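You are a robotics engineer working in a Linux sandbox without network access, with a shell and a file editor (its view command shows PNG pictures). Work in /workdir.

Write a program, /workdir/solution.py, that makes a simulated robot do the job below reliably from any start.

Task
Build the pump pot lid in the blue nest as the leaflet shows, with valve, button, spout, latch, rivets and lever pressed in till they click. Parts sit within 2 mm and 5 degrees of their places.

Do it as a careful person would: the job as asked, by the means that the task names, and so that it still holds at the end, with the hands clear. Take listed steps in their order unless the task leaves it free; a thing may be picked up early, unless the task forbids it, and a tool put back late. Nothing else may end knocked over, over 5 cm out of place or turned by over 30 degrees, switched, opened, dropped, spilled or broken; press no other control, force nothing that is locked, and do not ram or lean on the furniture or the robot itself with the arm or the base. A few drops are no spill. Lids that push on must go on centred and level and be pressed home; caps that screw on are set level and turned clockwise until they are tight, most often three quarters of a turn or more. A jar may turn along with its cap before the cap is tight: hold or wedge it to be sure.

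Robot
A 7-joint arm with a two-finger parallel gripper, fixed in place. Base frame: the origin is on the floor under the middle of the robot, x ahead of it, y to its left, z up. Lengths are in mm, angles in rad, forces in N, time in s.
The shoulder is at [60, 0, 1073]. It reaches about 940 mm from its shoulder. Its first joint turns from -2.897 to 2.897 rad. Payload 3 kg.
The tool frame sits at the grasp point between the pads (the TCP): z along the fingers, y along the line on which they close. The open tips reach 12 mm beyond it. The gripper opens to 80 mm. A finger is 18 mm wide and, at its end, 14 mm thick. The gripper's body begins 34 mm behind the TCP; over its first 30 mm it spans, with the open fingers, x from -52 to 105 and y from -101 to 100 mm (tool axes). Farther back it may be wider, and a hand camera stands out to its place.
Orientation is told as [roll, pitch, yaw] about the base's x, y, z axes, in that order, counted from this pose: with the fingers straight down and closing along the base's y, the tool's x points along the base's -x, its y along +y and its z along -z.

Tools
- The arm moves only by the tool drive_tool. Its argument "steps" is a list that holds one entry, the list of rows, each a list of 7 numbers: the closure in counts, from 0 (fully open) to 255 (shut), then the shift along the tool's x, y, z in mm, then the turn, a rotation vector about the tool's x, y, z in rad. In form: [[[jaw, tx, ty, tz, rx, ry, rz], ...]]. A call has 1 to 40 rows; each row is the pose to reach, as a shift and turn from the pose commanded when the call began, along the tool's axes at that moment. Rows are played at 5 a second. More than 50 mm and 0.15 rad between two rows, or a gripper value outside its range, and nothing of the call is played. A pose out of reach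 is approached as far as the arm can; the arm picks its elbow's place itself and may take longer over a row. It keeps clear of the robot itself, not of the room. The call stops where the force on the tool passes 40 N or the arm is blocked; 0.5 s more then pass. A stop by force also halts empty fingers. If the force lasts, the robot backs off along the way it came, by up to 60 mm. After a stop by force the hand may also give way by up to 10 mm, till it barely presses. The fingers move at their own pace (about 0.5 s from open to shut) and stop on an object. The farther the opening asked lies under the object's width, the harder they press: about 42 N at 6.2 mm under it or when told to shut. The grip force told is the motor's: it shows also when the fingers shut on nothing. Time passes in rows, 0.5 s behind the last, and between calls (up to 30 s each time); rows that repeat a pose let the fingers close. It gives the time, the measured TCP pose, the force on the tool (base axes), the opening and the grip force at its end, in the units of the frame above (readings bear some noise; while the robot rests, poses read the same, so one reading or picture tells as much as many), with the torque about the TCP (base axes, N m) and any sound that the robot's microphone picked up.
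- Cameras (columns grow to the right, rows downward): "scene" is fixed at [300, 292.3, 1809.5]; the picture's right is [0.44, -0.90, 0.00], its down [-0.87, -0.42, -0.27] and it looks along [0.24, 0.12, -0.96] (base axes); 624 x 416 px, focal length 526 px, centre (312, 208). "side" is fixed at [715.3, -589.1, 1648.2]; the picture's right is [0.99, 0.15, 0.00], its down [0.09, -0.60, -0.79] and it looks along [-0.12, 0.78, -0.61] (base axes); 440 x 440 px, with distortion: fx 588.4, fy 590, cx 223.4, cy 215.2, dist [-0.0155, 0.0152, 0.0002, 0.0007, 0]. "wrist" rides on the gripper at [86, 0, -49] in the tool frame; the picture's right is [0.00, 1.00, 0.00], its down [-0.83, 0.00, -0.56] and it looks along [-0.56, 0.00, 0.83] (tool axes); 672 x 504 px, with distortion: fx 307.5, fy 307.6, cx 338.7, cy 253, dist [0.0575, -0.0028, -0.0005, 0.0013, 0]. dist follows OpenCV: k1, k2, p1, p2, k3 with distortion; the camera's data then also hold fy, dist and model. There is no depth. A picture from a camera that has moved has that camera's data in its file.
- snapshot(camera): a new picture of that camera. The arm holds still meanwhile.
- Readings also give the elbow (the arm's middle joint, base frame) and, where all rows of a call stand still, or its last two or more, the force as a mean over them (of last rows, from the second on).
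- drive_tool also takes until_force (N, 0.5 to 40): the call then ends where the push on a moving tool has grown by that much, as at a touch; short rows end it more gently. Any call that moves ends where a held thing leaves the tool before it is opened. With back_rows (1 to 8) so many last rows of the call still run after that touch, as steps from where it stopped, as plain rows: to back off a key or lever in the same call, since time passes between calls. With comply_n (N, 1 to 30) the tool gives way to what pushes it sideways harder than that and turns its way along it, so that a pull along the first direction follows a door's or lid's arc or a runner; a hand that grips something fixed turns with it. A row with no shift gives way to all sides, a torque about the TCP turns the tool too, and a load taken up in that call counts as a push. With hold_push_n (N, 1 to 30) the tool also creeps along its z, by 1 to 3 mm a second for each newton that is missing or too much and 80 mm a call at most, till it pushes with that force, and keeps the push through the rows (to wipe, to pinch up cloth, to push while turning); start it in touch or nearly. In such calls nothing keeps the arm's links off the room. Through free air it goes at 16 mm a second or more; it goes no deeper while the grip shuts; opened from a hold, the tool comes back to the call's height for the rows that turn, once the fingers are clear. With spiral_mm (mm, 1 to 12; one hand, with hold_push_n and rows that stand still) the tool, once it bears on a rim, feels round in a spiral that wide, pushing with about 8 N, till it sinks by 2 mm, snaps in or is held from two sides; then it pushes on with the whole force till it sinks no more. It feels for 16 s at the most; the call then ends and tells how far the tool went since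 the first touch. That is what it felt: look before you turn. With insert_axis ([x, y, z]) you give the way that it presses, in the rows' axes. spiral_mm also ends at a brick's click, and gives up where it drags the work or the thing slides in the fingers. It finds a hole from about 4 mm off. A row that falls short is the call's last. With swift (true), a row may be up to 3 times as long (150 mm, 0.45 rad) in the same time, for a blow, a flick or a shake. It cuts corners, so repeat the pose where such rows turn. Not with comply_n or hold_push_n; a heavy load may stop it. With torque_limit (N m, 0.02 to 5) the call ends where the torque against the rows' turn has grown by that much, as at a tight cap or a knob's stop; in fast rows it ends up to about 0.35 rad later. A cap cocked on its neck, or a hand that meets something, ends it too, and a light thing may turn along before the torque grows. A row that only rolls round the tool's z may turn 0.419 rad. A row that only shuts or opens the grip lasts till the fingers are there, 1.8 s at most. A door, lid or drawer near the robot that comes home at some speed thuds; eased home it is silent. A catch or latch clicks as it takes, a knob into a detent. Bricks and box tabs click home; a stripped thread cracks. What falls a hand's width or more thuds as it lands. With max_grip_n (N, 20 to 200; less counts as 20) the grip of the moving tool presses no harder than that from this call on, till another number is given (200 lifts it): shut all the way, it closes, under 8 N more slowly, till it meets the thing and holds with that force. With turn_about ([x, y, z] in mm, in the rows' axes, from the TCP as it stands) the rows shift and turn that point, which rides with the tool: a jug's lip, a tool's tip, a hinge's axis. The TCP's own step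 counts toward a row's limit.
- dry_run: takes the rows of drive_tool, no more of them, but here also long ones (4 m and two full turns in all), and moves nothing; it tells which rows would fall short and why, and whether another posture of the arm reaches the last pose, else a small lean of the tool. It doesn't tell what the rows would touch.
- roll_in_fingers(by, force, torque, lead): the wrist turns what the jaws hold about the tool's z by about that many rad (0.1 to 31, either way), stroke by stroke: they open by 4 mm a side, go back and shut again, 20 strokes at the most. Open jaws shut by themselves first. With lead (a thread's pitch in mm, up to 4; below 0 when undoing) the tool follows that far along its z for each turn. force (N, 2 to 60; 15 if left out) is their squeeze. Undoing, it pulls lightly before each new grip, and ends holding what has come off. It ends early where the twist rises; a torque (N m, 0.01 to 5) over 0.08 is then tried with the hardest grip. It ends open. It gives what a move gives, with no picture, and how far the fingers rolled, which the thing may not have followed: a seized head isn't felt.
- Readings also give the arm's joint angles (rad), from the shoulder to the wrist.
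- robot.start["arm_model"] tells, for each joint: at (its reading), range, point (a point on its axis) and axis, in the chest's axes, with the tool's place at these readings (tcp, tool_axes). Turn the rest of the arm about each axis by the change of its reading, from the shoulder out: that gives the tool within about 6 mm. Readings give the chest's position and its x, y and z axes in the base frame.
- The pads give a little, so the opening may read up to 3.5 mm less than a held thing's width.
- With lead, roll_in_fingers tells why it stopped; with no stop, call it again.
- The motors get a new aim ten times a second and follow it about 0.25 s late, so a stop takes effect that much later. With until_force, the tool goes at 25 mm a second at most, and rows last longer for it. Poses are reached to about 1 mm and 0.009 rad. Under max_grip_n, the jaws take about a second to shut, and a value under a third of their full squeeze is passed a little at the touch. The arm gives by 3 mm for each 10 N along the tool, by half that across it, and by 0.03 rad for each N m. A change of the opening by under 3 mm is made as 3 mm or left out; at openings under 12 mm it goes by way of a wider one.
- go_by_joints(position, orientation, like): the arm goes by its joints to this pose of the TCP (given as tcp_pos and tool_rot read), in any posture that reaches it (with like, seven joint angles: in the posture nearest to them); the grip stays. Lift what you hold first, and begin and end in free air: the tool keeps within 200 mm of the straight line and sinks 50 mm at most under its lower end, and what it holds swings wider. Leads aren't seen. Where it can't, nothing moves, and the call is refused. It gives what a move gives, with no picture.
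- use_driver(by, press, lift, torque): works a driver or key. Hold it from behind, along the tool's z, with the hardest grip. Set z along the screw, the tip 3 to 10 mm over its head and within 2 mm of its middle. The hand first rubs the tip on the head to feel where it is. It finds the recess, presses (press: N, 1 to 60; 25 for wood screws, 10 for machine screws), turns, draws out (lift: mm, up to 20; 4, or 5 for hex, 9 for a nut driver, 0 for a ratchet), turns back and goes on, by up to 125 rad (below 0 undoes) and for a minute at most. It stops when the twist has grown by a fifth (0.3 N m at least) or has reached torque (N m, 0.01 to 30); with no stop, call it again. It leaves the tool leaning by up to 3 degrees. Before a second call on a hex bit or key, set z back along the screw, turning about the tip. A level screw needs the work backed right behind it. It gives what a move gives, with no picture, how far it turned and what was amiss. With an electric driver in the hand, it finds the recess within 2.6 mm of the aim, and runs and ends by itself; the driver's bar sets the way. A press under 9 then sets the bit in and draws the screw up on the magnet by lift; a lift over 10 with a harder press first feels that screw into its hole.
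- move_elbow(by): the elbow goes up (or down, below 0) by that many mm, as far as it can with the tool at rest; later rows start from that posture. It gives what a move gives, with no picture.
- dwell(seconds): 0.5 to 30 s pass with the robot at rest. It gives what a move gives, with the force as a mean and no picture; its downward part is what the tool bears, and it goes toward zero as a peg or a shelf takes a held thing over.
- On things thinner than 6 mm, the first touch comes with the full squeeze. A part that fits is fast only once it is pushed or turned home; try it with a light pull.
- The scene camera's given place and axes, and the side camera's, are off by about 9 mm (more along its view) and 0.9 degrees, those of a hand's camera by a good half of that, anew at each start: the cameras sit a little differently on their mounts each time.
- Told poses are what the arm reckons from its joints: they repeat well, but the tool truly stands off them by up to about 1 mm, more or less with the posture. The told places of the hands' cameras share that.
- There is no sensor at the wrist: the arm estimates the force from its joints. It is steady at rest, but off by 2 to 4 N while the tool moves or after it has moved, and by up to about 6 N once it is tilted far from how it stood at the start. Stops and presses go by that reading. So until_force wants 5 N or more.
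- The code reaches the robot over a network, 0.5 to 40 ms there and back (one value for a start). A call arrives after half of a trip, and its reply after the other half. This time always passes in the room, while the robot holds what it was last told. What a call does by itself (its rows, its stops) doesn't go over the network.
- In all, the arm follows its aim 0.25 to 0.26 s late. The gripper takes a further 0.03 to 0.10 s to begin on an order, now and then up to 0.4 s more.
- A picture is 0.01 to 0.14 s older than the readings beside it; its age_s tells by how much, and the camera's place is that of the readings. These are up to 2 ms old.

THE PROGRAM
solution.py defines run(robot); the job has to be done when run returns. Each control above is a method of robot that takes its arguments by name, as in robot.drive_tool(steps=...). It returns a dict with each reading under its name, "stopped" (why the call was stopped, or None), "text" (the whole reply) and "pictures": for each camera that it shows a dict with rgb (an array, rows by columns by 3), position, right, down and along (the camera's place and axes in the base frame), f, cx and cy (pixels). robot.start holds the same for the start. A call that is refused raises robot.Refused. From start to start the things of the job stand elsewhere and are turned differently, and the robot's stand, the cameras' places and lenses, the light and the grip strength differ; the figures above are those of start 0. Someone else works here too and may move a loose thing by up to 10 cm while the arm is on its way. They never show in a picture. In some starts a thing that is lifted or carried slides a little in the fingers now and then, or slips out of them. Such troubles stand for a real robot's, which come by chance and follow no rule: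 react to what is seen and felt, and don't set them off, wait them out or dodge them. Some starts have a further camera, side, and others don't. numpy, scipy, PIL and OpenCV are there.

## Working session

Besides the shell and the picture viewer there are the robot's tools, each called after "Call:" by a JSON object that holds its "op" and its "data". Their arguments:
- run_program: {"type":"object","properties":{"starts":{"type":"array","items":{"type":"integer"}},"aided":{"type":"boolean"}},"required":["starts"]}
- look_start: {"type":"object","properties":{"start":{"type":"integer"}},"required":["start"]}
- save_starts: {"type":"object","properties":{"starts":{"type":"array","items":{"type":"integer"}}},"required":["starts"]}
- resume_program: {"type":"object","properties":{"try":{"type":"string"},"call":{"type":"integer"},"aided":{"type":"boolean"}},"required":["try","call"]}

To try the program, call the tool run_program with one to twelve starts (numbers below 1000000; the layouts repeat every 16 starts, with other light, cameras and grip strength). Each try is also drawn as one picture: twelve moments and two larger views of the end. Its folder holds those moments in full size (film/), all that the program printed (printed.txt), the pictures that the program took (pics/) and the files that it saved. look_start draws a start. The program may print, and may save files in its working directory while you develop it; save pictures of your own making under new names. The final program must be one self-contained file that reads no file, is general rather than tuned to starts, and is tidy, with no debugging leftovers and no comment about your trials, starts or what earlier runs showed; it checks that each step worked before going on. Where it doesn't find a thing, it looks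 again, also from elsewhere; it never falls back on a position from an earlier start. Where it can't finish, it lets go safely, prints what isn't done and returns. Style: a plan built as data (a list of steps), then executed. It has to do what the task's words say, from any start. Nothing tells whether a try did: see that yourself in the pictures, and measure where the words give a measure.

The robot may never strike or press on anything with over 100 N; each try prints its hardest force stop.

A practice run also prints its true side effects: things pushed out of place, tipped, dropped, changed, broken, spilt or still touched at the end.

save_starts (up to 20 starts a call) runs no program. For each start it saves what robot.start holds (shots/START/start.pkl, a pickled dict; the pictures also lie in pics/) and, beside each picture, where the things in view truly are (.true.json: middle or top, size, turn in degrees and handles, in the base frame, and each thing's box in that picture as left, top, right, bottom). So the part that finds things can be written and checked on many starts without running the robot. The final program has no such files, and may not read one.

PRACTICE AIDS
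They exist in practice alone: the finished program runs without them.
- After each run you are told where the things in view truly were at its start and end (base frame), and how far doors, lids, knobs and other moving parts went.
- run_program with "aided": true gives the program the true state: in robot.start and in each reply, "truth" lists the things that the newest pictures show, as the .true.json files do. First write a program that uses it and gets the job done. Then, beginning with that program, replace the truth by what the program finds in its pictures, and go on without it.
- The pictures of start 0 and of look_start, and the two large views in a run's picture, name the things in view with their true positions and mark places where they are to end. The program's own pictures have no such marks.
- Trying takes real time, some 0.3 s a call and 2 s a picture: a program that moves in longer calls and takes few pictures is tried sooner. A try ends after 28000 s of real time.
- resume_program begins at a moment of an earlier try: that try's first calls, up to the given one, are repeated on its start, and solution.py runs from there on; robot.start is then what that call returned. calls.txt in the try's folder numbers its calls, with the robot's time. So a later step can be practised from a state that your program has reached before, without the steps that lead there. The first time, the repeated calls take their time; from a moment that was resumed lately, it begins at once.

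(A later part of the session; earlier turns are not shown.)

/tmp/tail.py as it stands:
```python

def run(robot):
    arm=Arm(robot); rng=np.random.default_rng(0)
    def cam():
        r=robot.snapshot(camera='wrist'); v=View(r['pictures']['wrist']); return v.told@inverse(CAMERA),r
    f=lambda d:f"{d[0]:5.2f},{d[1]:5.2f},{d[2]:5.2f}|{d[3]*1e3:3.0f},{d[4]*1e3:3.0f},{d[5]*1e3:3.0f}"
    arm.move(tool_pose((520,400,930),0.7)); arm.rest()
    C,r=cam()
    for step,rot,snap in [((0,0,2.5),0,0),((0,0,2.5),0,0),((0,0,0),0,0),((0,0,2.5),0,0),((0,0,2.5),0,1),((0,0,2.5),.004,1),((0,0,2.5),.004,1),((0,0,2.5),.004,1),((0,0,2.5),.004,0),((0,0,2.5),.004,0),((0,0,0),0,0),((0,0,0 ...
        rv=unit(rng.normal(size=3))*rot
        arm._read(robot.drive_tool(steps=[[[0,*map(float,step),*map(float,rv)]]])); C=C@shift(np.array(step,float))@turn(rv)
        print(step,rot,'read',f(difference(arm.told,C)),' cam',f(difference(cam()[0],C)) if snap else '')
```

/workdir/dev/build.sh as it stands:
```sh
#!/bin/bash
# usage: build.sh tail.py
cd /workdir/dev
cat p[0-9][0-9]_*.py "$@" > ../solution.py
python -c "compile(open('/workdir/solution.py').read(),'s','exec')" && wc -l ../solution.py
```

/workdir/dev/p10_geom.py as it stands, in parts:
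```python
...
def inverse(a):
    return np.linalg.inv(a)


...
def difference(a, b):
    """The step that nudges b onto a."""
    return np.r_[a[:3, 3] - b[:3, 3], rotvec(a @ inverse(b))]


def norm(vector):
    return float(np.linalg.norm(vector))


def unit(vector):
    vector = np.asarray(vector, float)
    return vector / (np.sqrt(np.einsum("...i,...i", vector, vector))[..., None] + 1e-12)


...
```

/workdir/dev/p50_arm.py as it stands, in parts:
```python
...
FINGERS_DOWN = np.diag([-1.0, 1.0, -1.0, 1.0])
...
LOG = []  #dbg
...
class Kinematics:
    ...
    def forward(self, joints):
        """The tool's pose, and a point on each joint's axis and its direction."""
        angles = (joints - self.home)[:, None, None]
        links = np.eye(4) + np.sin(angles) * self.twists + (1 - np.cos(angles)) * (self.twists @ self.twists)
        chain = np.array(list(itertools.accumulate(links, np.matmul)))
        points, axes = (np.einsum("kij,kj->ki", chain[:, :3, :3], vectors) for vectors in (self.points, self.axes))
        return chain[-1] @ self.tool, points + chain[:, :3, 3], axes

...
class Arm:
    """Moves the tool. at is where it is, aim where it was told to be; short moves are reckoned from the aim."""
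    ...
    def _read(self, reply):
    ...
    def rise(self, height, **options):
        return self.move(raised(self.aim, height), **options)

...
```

Call:
{"op": "run_program", "data": {"starts": [10,14,2,4,12,11], "aided": true}}

```text
start 10: the program ran to its end; ended at 1542 s after 1258 calls; force stops 0; side effects: none; picture: runs/015_start10/film.png
truly, at the start (base frame, mm): black lid housing middle [352.0, 730.0, 779.0], turned 44.0 degrees; large steel spring middle [144.0, 706.0, 766.0], turned -78.0 degrees; white pump bellows middle [311.0, 608.0, 770.0], turned -117.0 degrees; blue lid cover middle [597.0, 479.0, 764.0], turned -58.0 degrees; green air valve middle [564.0, 387.0, 781.0], turned -45.0 degrees; grey pump button middle [605.0, 630.0, 764.0], turned 144.0 degrees; chrome spout middle [714.0, 377.0, 761.0], turned -54.0 degrees; red thumb latch middle [672.0, 561.0, 757.0], turned -91.0 degrees; white push rivet middle [456.0, 624.0, 756.0], turned -1.0 degrees; white push rivet middle [450.0, 335.0, 756.0], turned -171.0 degrees; white push rivet middle [679.0, 622.0, 756.0], turned -175.0 degrees; yellow lock lever middle [595.0, 355.0, 783.0], turned -45.0 degrees
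truly, at the end (base frame, mm): black lid housing middle [495.0, 553.0, 791.0], turned -45.0 degrees; large steel spring middle [504.0, 562.0, 796.0], turned -63.0 degrees; white pump bellows middle [504.0, 562.0, 800.0], turned -84.0 degrees; blue lid cover middle [504.0, 562.0, 827.0], turned -45.0 degrees; green air valve middle [505.0, 562.0, 792.0], turned -23.0 degrees; grey pump button middle [504.0, 562.0, 828.0], turned 138.0 degrees; chrome spout middle [453.0, 510.0, 794.0], turned -45.0 degrees; red thumb latch middle [549.0, 606.0, 809.0], turned -46.0 degrees; white push rivet middle [475.0, 592.0, 822.0], turned 169.0 degrees; white push rivet middle [545.0, 573.0, 822.0], turned -123.0 degrees; white push rivet middle [494.0, 521.0, 822.0], turned -18.0 degrees; yellow lock lever middle [529.0, 527.0, 827.0], turned -45.0 degrees; leaflet middle [732.0, 783.0, 883.0], turned -42.0 degrees
Trying again, as the fingers met something at the spout.
Trying again, as the fingers met something at the spout.
Trying again, as the fingers met something at the spout.
Trying again, as the hand was held up on its way.
Trying again, as the hand was held up on its way.
Trying again, as the hand was held up on its way.
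Trying again, as the hand was held up on its way.
The lid is built.

start 14: the program ran to its end; ended at 625 s after 431 calls; force stops 0; side effects: none; picture: runs/015_start14/film.png
truly, at the start (base frame, mm): black lid housing middle [206.0, 796.0, 779.0], turned -167.0 degrees; large steel spring middle [400.0, 436.0, 766.0], turned 35.0 degrees; white pump bellows middle [532.0, 733.0, 770.0], turned -115.0 degrees; blue lid cover middle [783.0, 481.0, 764.0], turned -44.0 degrees; green air valve middle [529.0, 423.0, 781.0], turned -45.0 degrees; grey pump button middle [370.0, 719.0, 764.0], turned -2.0 degrees; chrome spout middle [672.0, 345.0, 761.0], turned -106.0 degrees; red thumb latch middle [601.0, 573.0, 757.0], turned -87.0 degrees; white push rivet middle [639.0, 395.0, 756.0], turned 75.0 degrees; white push rivet middle [413.0, 599.0, 764.0], turned -127.0 degrees; white push rivet middle [608.0, 667.0, 756.0], turned -143.0 degrees; yellow lock lever middle [559.0, 391.0, 783.0], turned -45.0 degrees
truly, at the end (base frame, mm): 
Trying again, as the latch slipped out.
Trying again, as the valve slipped out.
Stopped, as there is no way to take the valve. Not done: valve, spring, bellows, button, latch, spout, cover, rivet, rivet, rivet, lever.

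start 2: the program ran to its end; ended at 1001 s after 790 calls; force stops 2, the hardest at 43 N; side effects: none; picture: runs/015_start2/film.png
truly, at the start (base frame, mm): black lid housing middle [377.0, 789.0, 779.0], turned 79.0 degrees; large steel spring middle [331.0, 533.0, 766.0], turned -112.0 degrees; white pump bellows middle [303.0, 635.0, 770.0], turned 33.0 degrees; blue lid cover middle [763.0, 395.0, 764.0], turned -29.0 degrees; green air valve middle [600.0, 352.0, 781.0], turned -45.0 degrees; grey pump button middle [684.0, 477.0, 764.0], turned 61.0 degrees; chrome spout middle [541.0, 435.0, 769.0], turned -75.0 degrees; red thumb latch middle [540.0, 528.0, 767.0], turned -166.0 degrees; white push rivet middle [776.0, 245.0, 756.0], turned -180.0 degrees; white push rivet middle [636.0, 381.0, 756.0], turned 6.0 degrees; white push rivet middle [357.0, 457.0, 756.0], turned 62.0 degrees; yellow lock lever middle [630.0, 320.0, 783.0], turned -45.0 degrees
truly, at the end (base frame, mm): black lid housing middle [531.0, 518.0, 791.0], turned -45.0 degrees; large steel spring middle [540.0, 529.0, 796.0], turned -75.0 degrees; white pump bellows middle [541.0, 529.0, 800.0], turned 67.0 degrees; blue lid cover middle [541.0, 528.0, 827.0], turned -45.0 degrees; green air valve middle [541.0, 528.0, 792.0], turned -14.0 degrees; grey pump button middle [541.0, 529.0, 828.0], turned 16.0 degrees; chrome spout middle [489.0, 476.0, 794.0], turned -45.0 degrees; red thumb latch middle [585.0, 572.0, 809.0], turned -45.0 degrees; white push rivet middle [511.0, 557.0, 822.0], turned -132.0 degrees; white push rivet middle [582.0, 539.0, 822.0], turned 84.0 degrees; white push rivet middle [530.0, 487.0, 822.0], turned -5.0 degrees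; yellow lock lever middle [566.0, 493.0, 827.0], turned -45.0 degrees; leaflet middle [779.0, 714.0, 883.0], turned -51.0 degrees
The lid is built.

start 4: the program ran to its end; ended at 860 s after 680 calls; force stops 0; side effects: none; picture: runs/015_start4/film.png
truly, at the start (base frame, mm): black lid housing middle [412.0, 657.0, 779.0], turned -43.0 degrees; large steel spring middle [181.0, 550.0, 766.0], turned -27.0 degrees; white pump bellows middle [297.0, 501.0, 770.0], turned -67.0 degrees; blue lid cover middle [686.0, 383.0, 764.0], turned 4.0 degrees; green air valve middle [529.0, 282.0, 781.0], turned -45.0 degrees; grey pump button middle [271.0, 592.0, 764.0], turned 134.0 degrees; chrome spout middle [352.0, 337.0, 761.0], turned 33.0 degrees; red thumb latch middle [619.0, 257.0, 757.0], turned 23.0 degrees; white push rivet middle [595.0, 539.0, 756.0], turned -1.0 degrees; white push rivet middle [405.0, 456.0, 764.0], turned -139.0 degrees; white push rivet middle [672.0, 190.0, 756.0], turned -37.0 degrees; yellow lock lever middle [559.0, 250.0, 783.0], turned -45.0 degrees
truly, at the end (base frame, mm): black lid housing middle [461.0, 447.0, 791.0], turned -45.0 degrees; large steel spring middle [471.0, 456.0, 796.0], turned -31.0 degrees; white pump bellows middle [470.0, 457.0, 800.0], turned -72.0 degrees; blue lid cover middle [471.0, 457.0, 827.0], turned -45.0 degrees; green air valve middle [470.0, 457.0, 792.0], turned -67.0 degrees; grey pump button middle [470.0, 457.0, 828.0], turned 151.0 degrees; chrome spout middle [418.0, 405.0, 794.0], turned -46.0 degrees; red thumb latch middle [515.0, 501.0, 809.0], turned -45.0 degrees; white push rivet middle [460.0, 416.0, 822.0], turned 25.0 degrees; white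 push rivet middle [441.0, 487.0, 822.0], turned -154.0 degrees; white push rivet middle [511.0, 468.0, 822.0], turned -158.0 degrees; yellow lock lever middle [495.0, 422.0, 827.0], turned -45.0 degrees; leaflet middle [693.0, 694.0, 883.0], turned -49.0 degrees
The lid is built.

start 12: the program ran to its end; ended at 1101 s after 852 calls; force stops 1, the hardest at 43 N; side effects: none; picture: runs/015_start12/film.png
truly, at the start (base frame, mm): black lid housing middle [485.0, 678.0, 779.0], turned 102.0 degrees; large steel spring middle [416.0, 461.0, 766.0], turned 70.0 degrees; white pump bellows middle [191.0, 650.0, 770.0], turned 174.0 degrees; blue lid cover middle [717.0, 484.0, 764.0], turned 66.0 degrees; green air valve middle [599.0, 352.0, 781.0], turned -45.0 degrees; grey pump button middle [316.0, 544.0, 764.0], turned -119.0 degrees; chrome spout middle [482.0, 335.0, 761.0], turned 112.0 degrees; red thumb latch middle [813.0, 337.0, 757.0], turned -60.0 degrees; white push rivet middle [501.0, 398.0, 756.0], turned -135.0 degrees; white push rivet middle [573.0, 429.0, 756.0], turned -78.0 degrees; white push rivet middle [631.0, 375.0, 756.0], turned -155.0 degrees; yellow lock lever middle [630.0, 320.0, 783.0], turned -45.0 degrees
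truly, at the end (base frame, mm): black lid housing middle [531.0, 518.0, 791.0], turned -44.0 degrees; large steel spring middle [539.0, 527.0, 796.0], turned 106.0 degrees; white pump bellows middle [540.0, 527.0, 800.0], turned -168.0 degrees; blue lid cover middle [540.0, 527.0, 827.0], turned -44.0 degrees; green air valve middle [540.0, 527.0, 792.0], turned -3.0 degrees; grey pump button middle [540.0, 527.0, 828.0], turned -125.0 degrees; chrome spout middle [489.0, 474.0, 794.0], turned -44.0 degrees; red thumb latch middle [584.0, 572.0, 809.0], turned -44.0 degrees; white push rivet middle [530.0, 487.0, 822.0], turned -77.0 degrees; white push rivet middle [580.0, 539.0, 822.0], turned 34.0 degrees; white push rivet middle [510.0, 556.0, 822.0], turned -107.0 degrees; yellow lock lever middle [565.0, 493.0, 827.0], turned -44.0 degrees; leaflet middle [755.0, 745.0, 883.0], turned -46.0 degrees
The lid is built.

start 11: the program ran to its end; ended at 332 s after 225 calls; force stops 0; side effects: none; picture: runs/015_start11/film.png
truly, at the start (base frame, mm): black lid housing middle [154.0, 774.0, 779.0], turned -15.0 degrees; large steel spring middle [368.0, 737.0, 766.0], turned -105.0 degrees; white pump bellows middle [278.0, 630.0, 770.0], turned -28.0 degrees; blue lid cover middle [693.0, 403.0, 764.0], turned -73.0 degrees; green air valve middle [494.0, 387.0, 781.0], turned -45.0 degrees; grey pump button middle [311.0, 458.0, 764.0], turned 105.0 degrees; chrome spout middle [544.0, 442.0, 761.0], turned 76.0 degrees; red thumb latch middle [549.0, 553.0, 757.0], turned -3.0 degrees; white push rivet middle [593.0, 361.0, 756.0], turned 98.0 degrees; white push rivet middle [450.0, 270.0, 756.0], turned -88.0 degrees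; white push rivet middle [508.0, 516.0, 756.0], turned -171.0 degrees; yellow lock lever middle [524.0, 355.0, 783.0], turned -45.0 degrees
truly, at the end (base frame, mm): black lid housing middle [154.0, 774.0, 779.0], turned -15.0 degrees; large steel spring middle [368.0, 737.0, 766.0], turned -105.0 degrees; white pump bellows middle [278.0, 630.0, 770.0], turned -28.0 degrees; blue lid cover middle [693.0, 403.0, 764.0], turned -73.0 degrees; green air valve middle [494.0, 387.0, 781.0], turned -45.0 degrees; grey pump button middle [311.0, 458.0, 764.0], turned 105.0 degrees; chrome spout middle [583.0, 266.0, 774.0], turned -44.0 degrees; red thumb latch middle [558.0, 319.0, 784.0], turned 135.0 degrees; white push rivet middle [494.0, 331.0, 778.0], turned -102.0 degrees; white push rivet middle [450.0, 270.0, 756.0], turned -88.0 degrees; white push rivet middle [465.0, 359.0, 778.0], turned 165.0 degrees; yellow lock lever middle [524.0, 355.0, 783.0], turned -45.0 degrees; leaflet middle [673.0, 775.0, 883.0], turned -39.0 degrees
Stopped, as the hand was held up on its way. Not done: housing, valve, spring, bellows, button, latch, spout, cover, rivet, rivet, rivet, lever.
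```

```bash
cd /workdir/runs; tail -12 015_start11/say.txt | cut -c1-220; tail -12 015_start11/log.txt | cut -c1-260; echo; grep -n -B14 -A14 "TROUBLE" 015_start14/say.txt | tail -50| cut -c1-200
```

```text
 hover 37 0.84 [-0.2 .06 .13]
 grip 23.00 24.20 [0.2 -0.3 0.5]
 load 38 0.75 [-0.2 -.06 .09] [-.02 .00 .00] err [-0.7 0.2 -0.3]
 down [-0.7 0.6 0.2] [0.4 -0.5 3.8] []
inspect rivet 39 [0.88] [-0.8 -1.3 0.4] err [-1.0 0.3 0.3]
 move rivet 3.31 w 13 lean 45 -45 short 6.64 RACK
 hover 41 0.82 [0.2 -0.2 .01]
 grip 11.30 13 [-.08 -.13 -0.3]
 load 42 0.89 [-.05 .11 .08] [.00 -.01 -.00] err [-1.0 1.6 0.6]
 base 0.83 [.10 .09 0.3 -.00 -.00 .00]
 down [0.9 -0.3 14.4] [.00 -1.0 0.7] ['stopped in row 4: touch']
 FEEL [-0.6 1.5 5.2] [1.6 -0.4 0.4] ['since the first touch: [-1.4, 2.1, -8.9]', 'd bears again, or is held from two sides']
313.8 [493.2 322.1 819.2] [0.4, -0.6, -0.4] 11.3 [-0.19, 0.92, 0.53, 1.84, -2.36, -0.55, 0.93] []
314.7 [493.2 322.1 819.3] [1.8, 0.0, -0.2] 11.3 [-0.16, 0.9, 0.48, 1.85, -2.29, -0.56, 0.87] ['out of reach, approached as far as the arm can: row 1']
315.4 [493.1 322.1 819.3] [1.8, 0.0, -0.1] 11.3 [-0.16, 0.9, 0.48, 1.85, -2.29, -0.56, 0.87] []
316.5 [493.8 321.7 812.6] [1.8, -0.7, 0.6] 11.3 [-0.13, 0.9, 0.46, 1.83, -2.3, -0.57, 0.89] []
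317.5 [493.9 321.4 807.1] [1.0, 1.1, 0.0] 11.3 [-0.13, 0.92, 0.46, 1.83, -2.3, -0.56, 0.88] []
318.9 [494.1 321.3 804.4] [0.0, -1.0, 0.7] 11.3 [-0.13, 0.92, 0.46, 1.83, -2.29, -0.56, 0.88] ['stopped in row 4: touch']
323.4 [492.6 323.1 795.2] [1.6, -0.4, 0.4] 11.3 [-0.13, 0.95, 0.45, 1.82, -2.28, -0.55, 0.85] ['the tool went since the first touch: [-1.4, 2.1, -8.9]', 'stopped in row 2: it sank and bears again, or is held from two sides']
324.4 [492.6 323.1 795.2] [1.2, -0.9, 0.8] 19.5 [-0.13, 0.95, 0.45, 1.82, -2.28, -0.55, 0.84] []
326.3 [492.4 323.3 830.2] [0.5, 0.7, 0.0] 19.5 [-0.15, 0.87, 0.5, 1.84, -2.34, -0.57, 0.95] []
327.6 [490.3 334.3 833.7] [1.9, 0.8, -0.6] 19.5 [0.07, 0.78, 0.46, 1.71, -2.86, -0.57, 1.66] ['out of reach, approached as far as the arm can: row 3 (row 3: joint 5, 6 at its end (1 is at the shoulder); short by 4.0 mm and 0.07 rad)']
328.4 [486.9 332.9 832. ] [-0.1, -0.3, 0.3] 19.5 [0.14, 0.75, 0.4, 1.73, -2.87, -0.56, 1.72] ['out of reach, approached as far as the arm can: row 1 (row 1: joint 5, 6 at its end (1 is at the shoulder); short by 1.0 mm and 0.07 rad)']
330.6 [428.5 403.8 846.9] [0.6, 0.2, -0.1] 19.5 [0.52, 0.66, 0.21, 1.72, -2.87, -0.57, 1.95] ['out of reach, approached as far as the arm can: row 3 (row 3: joint 5, 6 at its end (1 is at the shoulder); short by 31.0 mm and 0.035 rad)']

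16-inspect spout 18 [0.68, 0.67, 0.67] [0.6 -.05 -0.2] err [0.4 -0.6 -0.6]
17-inspect latch 20 [0.82] [0.3 -0.2 -0.7] err [-.10 -0.7 .10]
18- move latch 0.36 w 24 lean 0 0 short 0.00 ASIDE
19- hover 22 0.78 [0.4 -.04 0.2]
20- grip 23.20 24 [0.2 -0.2 0.3]
21- load 23 0.73 [-0.2 0.3 0.3] [.00 -.01 -.00] err [-0.2 -0.9 0.6]
22- down [.10 0.7 .11] [-1.8 -1.0 4.7] []
23-inspect latch 24 [0.84] [-.00 1.0 0.2] err [-0.4 -1.2 0.4]
24- move latch 2.94 w 24 lean 50 -40 short 0.00 RACK
25- hover 26 0.82 [0.2 .02 -.02]
26- grip 23.20 24 [-0.2 -0.2 0.2]
27:TROUBLE the latch slipped out
28-inspect latch 27 [0.0, None, 0.81] [-82.5 34.0 0.2] err [-0.9 -1.0 0.5]
29-inspect latch 29 [0.87] [0.3 .08 -0.7] err [-0.6 -0.9 -0.2]
30- move latch 3.16 w 24 lean 45 -45 short 0.00 RACK
31- hover 31 0.78 [-0.6 -0.7 .03]
32- grip 23.20 24 [0.2 -0.7 0.3]
33- load 32 0.94 [-0.5 -0.2 .04] [-.00 .02 -.00] err [.00 -0.5 0.9]
34- base 0.82 [0.3 -0.4 0.2 -.00 -.00 -.00]
35- down [0.5 -.13 0.8] [1.3 0.8 5.7] []
36-inspect latch 33 [0.8] [.12 -0.6 0.2] err [-0.4 -0.5 0.4]
37-inspect rivet 35 [0.71] [0.2 -0.3 -.12] err [.10 -0.6 0.5]
38- move rivet 2.56 w 6 lean 0 0 short 0.00 ASIDE
39- hover 37 0.73 [.05 -0.4 .04]
40- grip 4.60 6 [-0.2 0.5 -0.5]
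41- load 38 0.76 [-.10 -0.8 0.7] [-.01 .05 .01] err [0.4 -0.9 0.6]
--
78- down [0.3 .07 6.6] [1.8 2.5 .10] []
79-inspect rivet 64 [0.82] [.11 -.10 .14] err [-0.8 -1.1 0.3]
80-inspect housing 66 [0.75] [-0.5 .07 -0.5] err [-0.4 -0.2 .10]
81- move housing 0.10 w 3.00 lean 0 0 short 0.00 JIG
82- hover 68 0.86 [.10 -0.2 .13]
83- grip 2.30 3.00 [0.4 -0.4 -.13]
84- load 69 0.72 [-0.3 1.1 -10.7] [.02 -.01 -.00] err [-.10 -0.7 0.3]
85- base 0.85 [.05 -0.2 .06 -.00 -.00 .00]
86- down [-0.2 .06 0.4] [-0.7 -0.5 4.2] []
87- SEATED housing 70 0.80 base 0.90 [-0.7 -1.0 -0.4] tilt 0.12 yaw 0.19 err [-0.5 -0.6 -.10]
88-inspect valve 72 [0.82] [-0.4 -0.2 -0.4] err [-0.8 -0.7 0.6]
89- move valve 0.34 w 18 lean -1 0 short 0.00 HOUSING
90- hover 74 0.82 [0.5 0.2 .03]
91- grip 16.50 18 [0.4 0.2 -0.6]
92:TROUBLE the valve slipped out
93-inspect valve 75 [0.0, None, 0.73] [34.6 -98.6 -26.5] err [-0.7 -0.7 0.4]
94-inspect valve 77 [0.81] [.15 -.08 0.2] err [-0.5 -0.8 0.6]
95- move valve 0.21 w 18 lean -1 0 short 0.00 ASIDE
96- hover 79 0.69 [.14 .07 -.07]
97- grip 16.50 18 [.01 -0.2 .01]
98- load 80 0.59 [-0.2 .10 -.07] [-.01 .00 -.00] err [-0.8 -0.8 -0.4]
99- down [0.2 -0.2 -0.3] [-0.3 -2.4 3.4] []
100-inspect valve 81 [0.81] [0.6 -0.7 0.2] err []
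```

```bash
cd /workdir/runs; ls; grep -l go_by_joints 01[2-4]*/solution.py; for r in 012* 013* 014*; do echo $r; tail -25 $r/solution.py | grep -n "move_elbow\|go_by" ; done; tail -32 015_start11/log.txt | head -22 | cut -c1-200
```

```text
002_start2
003_start0
004_start7
005_start0
006_start0
006_start1
006_start2
006_start3
006_start4
006_start5
006_start6
006_start7
007_start10
007_start11
007_start12
007_start13
007_start14
007_start15
007_start8
007_start9
008_start5
009_start0
009_start10
009_start11
009_start5
010_start0
010_start10
010_start11
010_start5
011_start0
011_start11
011_start12
011_start5
012_start0
013_start0
014_start0
015_start10
015_start11
015_start12
015_start14
015_start2
015_start4
012_start0
013_start0
014_start0
282.0 [242.8 523.8 781. ] [0.7, -0.1, 0.1] 23.0 [0.72, 0.59, 0.41, 2.24, -0.64, 0.24, 0.1] []
282.7 [242.8 523.7 781.1] [0.8, 0.0, 0.2] 23.0 [0.72, 0.59, 0.41, 2.24, -0.64, 0.24, 0.1] []
283.7 [242.9 524.9 773.4] [0.2, 1.1, -0.1] 23.0 [0.73, 0.61, 0.4, 2.23, -0.7, 0.23, 0.15] []
284.7 [243.4 524.4 768.3] [1.1, 0.6, 1.7] 23.0 [0.74, 0.62, 0.38, 2.22, -0.71, 0.22, 0.16] []
285.6 [242.2 524.9 765.7] [0.4, -0.5, 3.8] 23.0 [0.75, 0.63, 0.38, 2.22, -0.71, 0.21, 0.16] []
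287.0 [242.  525.  765.8] [1.1, -0.4, -0.3] 30.8 [0.75, 0.63, 0.38, 2.22, -0.71, 0.22, 0.16] []
288.9 [242.7 524.4 799.2] [0.1, 0.0, -1.3] 30.8 [0.68, 0.55, 0.47, 2.26, -0.64, 0.28, 0.11] []
291.0 [244.1 575.1 830.9] [0.7, -0.9, -1.8] 30.8 [0.97, 0.9, 0.46, 1.38, -0.44, 1.56, -0.01] []
291.7 [243.4 575.4 830. ] [0.6, 0.3, -1.8] 30.8 [0.97, 0.91, 0.46, 1.37, -0.44, 1.57, -0.01] []
293.7 [243.2 524.7 842.4] [0.6, -0.4, -0.4] 30.8 [0.64, 0.47, 0.57, 2.18, -0.45, 0.6, 0.0] []
294.4 [243.2 525.  842.4] [0.6, -0.1, -0.7] 30.8 [0.64, 0.47, 0.57, 2.18, -0.45, 0.6, 0.0] []
299.8 [230.8 529.5 816.2] [1.9, -0.4, 0.0] 19.1 [1.06, 0.55, 0.38, 2.13, -1.39, 1.0, -0.64] []
301.0 [230.5 529.7 816.1] [1.2, -0.4, -0.4] 19.1 [1.31, 0.51, 0.12, 2.14, -1.29, 0.89, -0.67] ['out of reach, approached as far as the arm can: row 1']
301.7 [230.6 529.6 815.9] [1.2, -0.3, -0.4] 19.1 [1.31, 0.51, 0.12, 2.14, -1.29, 0.89, -0.67] []
304.0 [230.2 529.  774.1] [1.8, -0.1, -0.5] 19.1 [1.34, 0.61, 0.08, 2.1, -1.34, 0.85, -0.59] []
305.3 [230.1 528.9 766. ] [2.9, -0.7, -0.1] 19.1 [1.34, 0.63, 0.08, 2.09, -1.35, 0.85, -0.58] []
306.3 [230.1 528.9 765.9] [2.6, -0.9, -0.6] 11.3 [1.34, 0.63, 0.08, 2.09, -1.35, 0.85, -0.58] []
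308.0 [229.5 528.8 796.6] [1.4, -0.3, -1.2] 11.3 [1.33, 0.55, 0.09, 2.13, -1.31, 0.86, -0.63] []
308.8 [229.8 529.1 835.6] [3.0, -0.9, -0.9] 11.3 [1.31, 0.46, 0.12, 2.16, -1.26, 0.88, -0.7] []
312.6 [492.8 321.7 836.7] [0.3, 0.3, -0.3] 11.3 [-0.18, 0.87, 0.53, 1.84, -2.37, -0.58, 0.97] []
313.8 [493.2 322.1 819.2] [0.4, -0.6, -0.4] 11.3 [-0.19, 0.92, 0.53, 1.84, -2.36, -0.55, 0.93] []
314.7 [493.2 322.1 819.3] [1.8, 0.0, -0.2] 11.3 [-0.16, 0.9, 0.48, 1.85, -2.29, -0.56, 0.87] ['out of reach, approached as far as the arm can: row 1']
```

```bash
cd /workdir/runs; grep -n "out of reach\|leant\|blocked\|40 N\|force" 015_start{10,2,4,12,14}/log.txt | cut -c5-290 | awk -F: '{print}' | head -50; grep -c . 015_start10/log.txt
```

```text
start10/log.txt:128:225.8 [656.5 263.4 831.5] [1.9, 0.4, -1.6] 32.2 [0.15, 1.1, 0.01, 1.11, 0.83, 1.73, 0.73] ['out of reach, approached as far as the arm can: row 1']
start10/log.txt:145:252.6 [652.4 562.6 816.9] [1.2, 0.5, 0.5] 30.2 [0.82, 1.05, -0.04, 1.2, -0.77, 0.6, -1.72] ['out of reach, approached as far as the arm can: row 1']
start10/log.txt:155:270.1 [621.5 312.  834.9] [1.9, 0.1, 0.5] 23.1 [0.82, 0.58, -0.32, 2.04, 2.52, 0.52, -2.58] ['out of reach, approached as far as the arm can: row 1']
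start10/log.txt:199:339.3 [528.6 366.  819.6] [1.2, 1.4, 0.7] 11.6 [1.18, 0.75, -0.27, 1.86, -1.06, 1.16, -0.64] ['out of reach, approached as far as the arm can: row 1']
start10/log.txt:204:343.4 [527.5 366.7 819.3] [0.7, 2.0, 0.3] 11.6 [1.15, 0.73, -0.26, 1.87, -1.03, 1.12, -0.66] ['out of reach, approached as far as the arm can: row 1']
start10/log.txt:221:372.6 [683.9 621.7 817.3] [3.2, -1.2, 2.1] 22.4 [0.65, 1.29, 0.21, 0.93, -0.48, 0.25, -2.85] ['out of reach, approached as far as the arm can: row 1']
start10/log.txt:232:393.9 [423.1 417.5 783.8] [2.8, -1.2, -0.4] 13.6 [0.64, 0.58, 0.08, 2.1, 1.07, 0.76, 0.69] ['out of reach, approached as far as the arm can: row 1']
start10/log.txt:278:469.4 [589.2 293.9 819.7] [2.4, 0.1, -0.1] 11.6 [-0.02, 0.62, 0.37, 2.12, 1.84, 0.75, 0.39] ['out of reach, approached as far as the arm can: row 1']
start10/log.txt:283:473.7 [589.6 292.9 819.7] [3.3, -0.6, -0.5] 11.6 [0.23, 0.57, 0.12, 2.12, 1.87, 0.82, 0.47] ['out of reach, approached as far as the arm can: row 1']
start10/log.txt:327:550.2 [495.  357.2 835.4] [3.2, -0.2, -0.1] 11.4 [1.17, 0.58, -0.44, 2.48, 0.0, -0.57, -1.34] ['out of reach, approached as far as the arm can: row 12 (row 12: joint 6 at its end (1 is at the shoulder); short by 6.0 mm and 0.122 rad)']
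start10/log.txt:421:679.3 [499.5 354.9 836. ] [2.5, 0.6, 0.5] 11.4 [1.2, 0.6, -0.49, 2.48, -0.02, -0.57, -1.37] ['out of reach, approached as far as the arm can: row 12 (row 12: joint 6 at its end (1 is at the shoulder); short by 7.0 mm and 0.14 rad)']
start10/log.txt:519:814.0 [497.2 356.2 836.4] [1.4, 0.1, 1.2] 11.4 [1.19, 0.58, -0.48, 2.48, -0.04, -0.56, -1.31] ['out of reach, approached as far as the arm can: row 11 (row 11: joint 6 at its end (1 is at the shoulder); short by 3.0 mm and 0.07 rad)']
start10/log.txt:871:1311.2 [496.  356.7 835.6] [2.7, 1.5, 0.9] 11.4 [1.15, 0.58, -0.43, 2.48, -0.0, -0.58, -1.36] ['out of reach, approached as far as the arm can: row 11 (row 11: joint 6 at its end (1 is at the shoulder); short by 3.0 mm and 0.07 rad)']
start10/log.txt:902:1364.1 [289.3 585.6 816. ] [1.5, 0.4, 2.9] 19.7 [1.42, 0.64, -0.1, 1.92, -1.15, 0.8, -0.84] ['out of reach, approached as far as the arm can: row 1']
start10/log.txt:911:1378.5 [557.5 323.6 820.4] [3.6, -0.1, 0.9] 11.4 [-0.44, 0.92, 0.87, 1.98, -2.74, 0.08, 1.77] ['out of reach, approached as far as the arm can: row 1']
start2/log.txt:44:103.8 [464.5 357.5 815.4] [-1.5, -0.6, 1.4] 39.4 [0.92, 0.42, -0.14, 2.29, -1.87, 0.5, -0.58] ['out of reach, approached as far as the arm can: row 1']
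start2/log.txt:53:116.9 [691.7 228.3 829.2] [0.5, 0.2, -1.4] 32.3 [-0.12, 1.05, 0.46, 1.21, 0.24, 1.4, -2.24] ['out of reach, approached as far as the arm can: row 1']
start2/log.txt:58:121.2 [691.3 226.9 830.8] [0.4, 0.5, -0.7] 32.3 [-0.01, 0.97, 0.28, 1.27, 0.38, 1.36, -2.31] ['out of reach, approached as far as the arm can: row 1']
start2/log.txt:113:216.1 [167.  716.9 815.7] [-1.1, 0.2, 1.2] 30.3 [1.79, 0.96, -0.3, 1.38, -0.64, 0.97, -1.1] ['out of reach, approached as far as the arm can: row 1']
start2/log.txt:123:231.6 [657.6 277.9 830.4] [-1.3, -0.8, 1.6] 23.1 [0.25, 0.75, -0.03, 2.01, -0.91, -0.52, 0.44] ['out of reach, approached as far as the arm can: row 1']
start2/log.txt:168:308.8 [473.3 346.9 765.3] [0.4, -0.2, 0.7] 18.4 [0.15, 0.7, 0.29, 2.19, -1.45, -0.13, 0.63] ['stopped in row 4: the force on the tool passed its limit at 40 N (the readings are from after the stop)']
start2/log.txt:174:317.8 [564.6 330.2 818.4] [-1.0, 0.1, 0.7] 11.6 [0.64, 0.74, 0.24, 1.85, -1.4, 1.35, -0.57] ['out of reach, approached as far as the arm can: row 1']
start2/log.txt:239:427.8 [468.  359.3 815.2] [-0.2, -0.4, 0.5] 19.7 [0.87, 0.43, -0.09, 2.28, -1.84, 0.52, -0.6] ['out of reach, approached as far as the arm can: row 1']
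start2/log.txt:248:442.4 [593.4 288.  819.3] [-0.8, -1.7, 0.3] 11.6 [-0.47, 0.96, 0.82, 1.88, -2.66, -0.02, 1.62] ['out of reach, approached as far as the arm can: row 1']
start2/log.txt:432:710.3 [490.3 476.6 813. ] [-2.8, -3.0, 6.5] 21.1 [0.1, 0.89, 0.82, 1.78, -0.84, 0.87, 0.54] ['heard: snap', 'stopped in row 1: the force on the tool passed its limit at 43 N (the readings are from after the stop)']
start4/log.txt:54:122.2 [621.9 156.1 831.1] [-4.6, 2.3, 1.6] 32.0 [0.13, 0.95, -0.15, 1.38, 0.82, 1.78, 0.52] ['out of reach, approached as far as the arm can: row 1']
start4/log.txt:59:126.2 [621.6 156.1 833.4] [-4.7, 1.4, 0.9] 32.0 [0.13, 0.97, -0.14, 1.34, 0.79, 1.82, 0.53] ['out of reach, approached as far as the arm can: row 1']
start4/log.txt:64:130.2 [621.2 155.7 833.8] [-3.7, 1.9, 1.4] 32.0 [0.15, 0.93, -0.16, 1.39, 0.77, 1.76, 0.51] ['out of reach, approached as far as the arm can: row 1']
start4/log.txt:100:192.3 [120.4 646.6 817.2] [-3.2, 2.0, 0.0] 30.1 [1.1, 0.68, 0.29, 1.88, 1.08, 0.65, 0.93] ['out of reach, approached as far as the arm can: row 1']
start4/log.txt:109:207.6 [586.4 204.9 831.9] [-2.2, -1.8, -0.5] 23.2 [0.54, 0.42, -0.16, 2.23, 2.24, 0.42, -2.52] ['out of reach, approached as far as the arm can: row 1']
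start4/log.txt:145:264.5 [116.4 645.7 816.3] [-0.7, 0.2, 0.8] 19.6 [1.41, 1.02, -0.14, 1.18, 0.63, 1.59, 0.58] ['out of reach, approached as far as the arm can: row 1']
start4/log.txt:154:277.6 [523.2 217.2 819.8] [-3.0, -1.7, 1.1] 11.3 [0.72, 0.36, -0.3, 2.4, 2.19, 0.55, -2.58] ['out of reach, approached as far as the arm can: row 1']
start4/log.txt:170:303.3 [583.3 538.  816.3] [-1.1, -3.5, 1.1] 19.4 [1.13, 0.89, -0.35, 1.58, -1.03, 0.43, -1.26] ['out of reach, approached as far as the arm can: row 1']
start4/log.txt:179:318.3 [558.7 186.5 820.4] [-3.4, -0.3, 1.0] 11.2 [-0.3, 0.51, 0.51, 2.23, 1.0, 0.66, -2.39] ['out of reach, approached as far as the arm can: row 1']
start4/log.txt:216:375.6 [ 94.7 647.4 816.4] [0.3, -3.6, 0.4] 19.1 [1.61, 0.96, 0.11, 1.3, -0.69, 1.49, -0.64] ['out of reach, approached as far as the arm can: row 1']
start4/log.txt:225:390.8 [498.  242.  820.7] [-3.3, -0.4, 1.6] 11.5 [-0.7, 0.98, 0.93, 2.08, -2.88, -0.21, 1.46] ['out of reach, approached as far as the arm can: row 1']
start12/log.txt:46:99.8 [441.7 374.6 817.3] [2.2, 0.3, 2.1] 39.3 [0.34, 0.49, 0.27, 2.2, 1.08, 0.76, 0.7] ['out of reach, approached as far as the arm can: row 1']
start12/log.txt:56:116.9 [692.2 228.  832.6] [3.1, 0.3, 1.6] 32.2 [-0.02, 1.01, 0.3, 1.21, 0.39, 1.43, -2.31] ['out of reach, approached as far as the arm can: row 1']
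start12/log.txt:91:171.7 [291.  718.4 817.4] [-0.8, 0.8, 0.8] 30.2 [1.55, 0.97, -0.24, 1.35, -0.67, 0.85, -1.26] ['out of reach, approached as far as the arm can: row 1']
start12/log.txt:101:187.1 [656.  276.9 832.7] [-1.0, 0.4, 1.5] 23.1 [0.05, 0.78, 0.22, 2.09, -0.64, -0.55, 0.06] ['out of reach, approached as far as the arm can: row 1']
start12/log.txt:170:287.7 [563.6 331.  819. ] [-2.5, -1.9, 1.3] 11.3 [1.0, 0.73, -0.18, 1.88, -1.19, 1.14, -0.62] ['out of reach, approached as far as the arm can: row 1']
start12/log.txt:175:291.6 [562.5 331.7 818.1] [-1.4, -1.2, 0.7] 11.3 [0.98, 0.71, -0.16, 1.88, -1.16, 1.11, -0.64] ['out of reach, approached as far as the arm can: row 1']
start12/log.txt:223:362.8 [624.  256.2 820.6] [1.3, -1.9, 0.1] 11.3 [-0.06, 0.65, 0.32, 2.05, 1.72, 0.8, 0.48] ['out of reach, approached as far as the arm can: row 1']
start12/log.txt:228:367.5 [623.9 256.2 825.8] [0.5, -1.3, 2.8] 11.3 [-0.03, 0.62, 0.31, 2.05, 1.65, 0.74, 0.56] ['out of reach, approached as far as the arm can: row 1']
start12/log.txt:272:439.1 [625.  259.8 820.3] [2.4, -0.8, 0.9] 11.3 [0.07, 0.63, 0.19, 2.04, 1.76, 0.86, 0.49] ['out of reach, approached as far as the arm can: row 1']
start12/log.txt:331:538.4 [333.7 468.8 816.7] [1.0, 0.4, 2.0] 19.6 [1.28, 0.43, -0.22, 2.27, -2.18, 0.38, -0.44] ['out of reach, approached as far as the arm can: row 1']
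start12/log.txt:341:554.3 [592.6 288.4 820.9] [1.0, 0.4, 0.7] 11.4 [-0.46, 0.94, 0.83, 1.87, -2.78, -0.04, 1.76] ['out of reach, approached as far as the arm can: row 1']
start12/log.txt:538:868.2 [489.7 477.1 813.7] [-2.1, -2.4, 9.3] 21.1 [0.5, 0.69, 0.36, 1.82, -0.35, 0.7, 0.27] ['heard: snap', 'stopped in row 1: the force on the tool passed its limit at 43 N (the readings are from after the stop)']
start14/log.txt:59:134.7 [622.3 296.2 832.2] [1.4, -0.2, 1.5] 32.2 [-0.01, 1.02, 0.35, 1.33, 0.62, 1.52, 0.79] ['out of reach, approached as far as the arm can: row 1']
start14/log.txt:96:204.4 [274.  607.5 817.5] [1.2, 1.3, 0.5] 30.2 [0.92, 0.64, 0.25, 1.96, 1.52, 0.56, 0.77] ['out of reach, approached as far as the arm can: row 1']
1027
```

```bash
cd /workdir/dev; sed -n 160,172p ../runs/015_start2/log.txt | cut -c1-200; cat > tail_j.py <<'E'


def run(robot):
    arm = Arm(robot); m = arm.model
    def go(j):
        T = m.forward(np.array(j))[0]
        rot = Rotation.from_matrix((T @ inverse(FINGERS_DOWN))[:3, :3]).as_euler("xyz")
        t0 = arm.reply["t"]; j0 = np.array(arm.reply["joint angles"])
        P = np.array([m.forward(j0 + s * (np.array(j) - j0))[0][:3, 3] for s in np.linspace(0, 1, 30)])
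        d = unit(P[-1] - P[0]); dev = np.linalg.norm(np.cross(P - P[0], d), axis=1).max(); sink = min(P[0, 2], P[-1, 2]) - P[:, 2].min()
        try:
            r = robot.go_by_joints(position=T[:3, 3].tolist(), orientation=rot.tolist(), like=list(j))
        except robot.Refused as e:
            print("REFUSED", e, "dev", round(dev), "sink", round(sink)); return
        arm._read(r); arm.aim = arm.at
        print("dt", round(r["t"] - t0, 2), "maxdj", np.abs(np.array(j) - j0).max().round(2), "dev", round(dev), "sink", round(sink), "err", difference(arm.at, T).round(2), "dj", (np.array(r["joint angles"]) - j).round(2), LOG[-1][-1], round(T[2,3]))
    print(m.home)
    go([0.8, 0.4, 0.0, 2.0, 0.0, 0.8, 0.0])
    go([0.8, 0.4, 0.0, 2.0, 0.0, 0.8, 1.0])
    go([0.5, 0.3, 0.0, 2.2, 2.3, 0.5, -2.5])
    arm.rise(-30); print(arm.reply["joint angles"]); arm.rise(30); print(arm.reply["joint angles"])
    go([1.3, 0.3, 0.1, 2.1, -1.3, 0.9, -0.7])
    go([0.3, 0.3, 0.0, 2.2, 0.5, -0.4, -0.5])
    go([0.3, 0.3, 0.0, 2.2, -2.6, 0.4, 2.0])
    go([0.8, 0.4, 0.6, 2.0, 0.0, 0.8, 0.0])
    go([0.8, 0.4, 0.0, 2.0, 0.0, 0.8, 0.0])
    go([0.8, 0.41, 0.0, 2.0, 0.0, 0.8, 0.0])
    go([0.8, 0.75, 0.0, 1.9, 0.0, 0.5, 0.0])
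    go([1.2, 0.75, 0.0, 1.9, 0.0, 0.5, 0.0])
    print(arm.reply["text"])
E
./build.sh tail_j.py
```

```text
296.9 [477.  351.  808.8] [-0.5, 0.0, -0.2] 21.4 [-0.06, 0.73, 0.84, 2.04, -0.94, 1.0, -0.34] []
298.2 [479.2 401.4 828.9] [0.0, 0.2, 0.0] 21.4 [0.3, 0.86, 0.73, 1.64, -0.86, 1.5, -0.25] []
298.9 [478.8 401.6 828.7] [-0.1, -0.3, -0.8] 21.4 [0.3, 0.86, 0.73, 1.64, -0.87, 1.5, -0.25] []
300.9 [480.4 352.2 842.9] [-1.0, 1.4, 0.4] 21.4 [-0.27, 0.66, 0.96, 2.17, -0.83, 0.75, -0.36] []
301.6 [480.3 352.2 842.7] [-0.8, 1.0, 0.4] 21.4 [-0.27, 0.66, 0.96, 2.17, -0.83, 0.75, -0.35] []
304.2 [474.7 347.5 815.9] [-2.3, -0.4, 2.0] 18.4 [-0.14, 0.61, 0.61, 2.32, -1.17, 0.02, 0.3] []
304.9 [474.5 347.9 815.7] [-2.3, -0.4, 1.5] 18.4 [-0.15, 0.61, 0.61, 2.32, -1.17, 0.02, 0.3] []
307.2 [473.9 347.5 773.9] [-0.9, -1.3, 1.0] 18.4 [0.13, 0.67, 0.32, 2.23, -1.34, -0.12, 0.52] []
308.8 [473.3 346.9 765.3] [0.4, -0.2, 0.7] 18.4 [0.15, 0.7, 0.29, 2.19, -1.45, -0.13, 0.63] ['stopped in row 4: the force on the tool passed its limit at 40 N (the readings are from after the stop)']
309.7 [473.3 346.9 765.3] [0.4, 0.0, 0.4] 11.6 [0.15, 0.7, 0.29, 2.19, -1.45, -0.13, 0.63] []
311.5 [473.9 347.  795.4] [-1.2, -0.8, 0.2] 11.6 [-0.04, 0.65, 0.5, 2.28, -1.28, -0.03, 0.42] []
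312.2 [473.1 346.9 824. ] [-0.5, -0.1, -0.5] 11.6 [-0.19, 0.6, 0.66, 2.34, -1.15, 0.04, 0.29] []
316.0 [565.7 330.3 825. ] [-1.8, -0.5, 0.7] 11.6 [0.5, 0.76, 0.4, 1.86, -1.48, 1.44, -0.57] []
2026 ../solution.py
```

Call:
{"op": "run_program", "data": {"starts": [11], "aided": true}}

```text
start 11: the program ran to its end; ended at 34 s after 13 calls; force stops 2, the hardest at 40 N; side effects: none; picture: runs/016_start11/film.png
truly, at the start (base frame, mm): black lid housing middle [154.0, 774.0, 779.0], turned -15.0 degrees; large steel spring middle [368.0, 737.0, 766.0], turned -105.0 degrees; white pump bellows middle [278.0, 630.0, 770.0], turned -28.0 degrees; blue lid cover middle [693.0, 403.0, 764.0], turned -73.0 degrees; green air valve middle [494.0, 387.0, 781.0], turned -45.0 degrees; grey pump button middle [311.0, 458.0, 764.0], turned 105.0 degrees; chrome spout middle [544.0, 442.0, 761.0], turned 76.0 degrees; red thumb latch middle [549.0, 553.0, 757.0], turned -3.0 degrees; white push rivet middle [593.0, 361.0, 756.0], turned 98.0 degrees; white push rivet middle [450.0, 270.0, 756.0], turned -88.0 degrees; white push rivet middle [508.0, 516.0, 756.0], turned -171.0 degrees; yellow lock lever middle [524.0, 355.0, 783.0], turned -45.0 degrees
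truly, at the end (base frame, mm): black lid housing middle [154.0, 774.0, 779.0], turned -15.0 degrees; large steel spring middle [368.0, 737.0, 766.0], turned -105.0 degrees; white pump bellows middle [278.0, 630.0, 770.0], turned -28.0 degrees; blue lid cover middle [693.0, 403.0, 764.0], turned -73.0 degrees; green air valve middle [494.0, 387.0, 781.0], turned -45.0 degrees; grey pump button middle [311.0, 458.0, 764.0], turned 105.0 degrees; chrome spout middle [544.0, 442.0, 761.0], turned 76.0 degrees; red thumb latch middle [549.0, 553.0, 757.0], turned -3.0 degrees; white push rivet middle [593.0, 361.0, 756.0], turned 98.0 degrees; white push rivet middle [450.0, 270.0, 756.0], turned -88.0 degrees; white push rivet middle [508.0, 516.0, 756.0], turned -171.0 degrees; yellow lock lever middle [524.0, 355.0, 783.0], turned -45.0 degrees; leaflet middle [673.0, 775.0, 883.0], turned -39.0 degrees
[ 0.34994 -0.62029 -0.00698  2.63667 -0.00419  1.12539  0.34627]
dt 2.4 maxdj 1.02 dev 50 sink 0 err [ 0.21  0.56 -0.51 -0.01  0.    0.  ] dj [ 0.    0.01  0.   -0.01 -0.    0.01 -0.  ] [] 893
dt 2.1 maxdj 1.0 dev 0 sink 0 err [-0.25 -0.22  0.29  0.    0.   -0.  ] dj [ 0.01 -0.   -0.    0.    0.01  0.   -0.01] [] 893
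dt 5.4 maxdj 3.5 dev 31 sink 0 err [-0.25  0.04  0.33 -0.    0.   -0.  ] dj [ 0.01 -0.   -0.01  0.   -0.01 -0.    0.01] [] 922
[0.513, 0.367, -0.024, 2.189, 2.358, 0.546, -2.569]
[0.513, 0.3, -0.014, 2.201, 2.302, 0.501, -2.501]
dt 5.6 maxdj 3.6 dev 54 sink 21 err [-0.29 -0.1  -0.03 -0.    0.   -0.  ] dj [ 0.    0.   -0.   -0.    0.01  0.   -0.01] [] 956
dt 3.3 maxdj 1.8 dev 111 sink 25 err [ 0.35 -0.76 -0.33  0.   -0.    0.  ] dj [ 0.01  0.   -0.02  0.01 -0.04 -0.    0.04] [] 1052
dt 4.9 maxdj 3.06 dev 96 sink 8 err [-0.46 -0.24  0.07 -0.    0.    0.  ] dj [-0.06 -0.    0.06  0.    0.01  0.   -0.03] [] 912
dt 4.2 maxdj 2.59 dev 114 sink 0 err [-0.05 -0.28 -0.25  0.   -0.   -0.  ] dj [-0.01  0.    0.01  0.   -0.01 -0.    0.  ] [] 935
dt 1.9 maxdj 0.61 dev 28 sink 0 err [ 0.21 -0.44  0.09  0.   -0.    0.  ] dj [ 0.01  0.   -0.01  0.    0.   -0.   -0.  ] [] 893
dt 0.8 maxdj 0.01 dev 0 sink 0 err [ 0.38  0.17 -0.47 -0.   -0.   -0.  ] dj [ 0.01  0.   -0.01 -0.    0.    0.    0.  ] [] 887
dt 1.4 maxdj 0.34 dev 6 sink 0 err [ 0.49 -0.3  21.84 -0.01  0.01  0.  ] dj [-0.01 -0.05  0.    0.   -0.    0.06  0.  ] ['stopped: the force on the tool passed its limit at 40 N (the readings are from after the stop)'] 741
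dt 0.8 maxdj 0.41 dev 12 sink 0 err [ 204.05 -131.02   21.94   -0.02    0.01   -0.4 ] dj [-0.4  -0.05  0.    0.01 -0.01  0.06  0.  ] ['stopped: the force on the tool passed its limit at 40 N (the readings are from after the stop)'] 741
t: 34.4
tcp_pos: [487.2, 443.1, 762.6]
tool_rot: [0.0, 0.026, 0.803]
wrist_force: [-0.2, 0.4, 0.1]
wrist_torque: [-0.01, 0.18, 0.26]
gripper_width: 80.0
gripper_force: 0.1
joint angles: [0.798, 0.703, 0.005, 1.908, -0.007, 0.557, 0.005]
elbow: [245.9, 192.1, 1261.1]
chest position: [-0.0, 0.0, 1073.0]
chest axes: [[1.0, 0.0, 0.0], [0.0, 1.0, 0.0001], [0.0, -0.0001, 1.0]]
stops so far: 2, the hardest at 40 N
stopped: the force on the tool passed its limit at 40 N (the readings are from after the stop); the commanded pose is now the measured one
```

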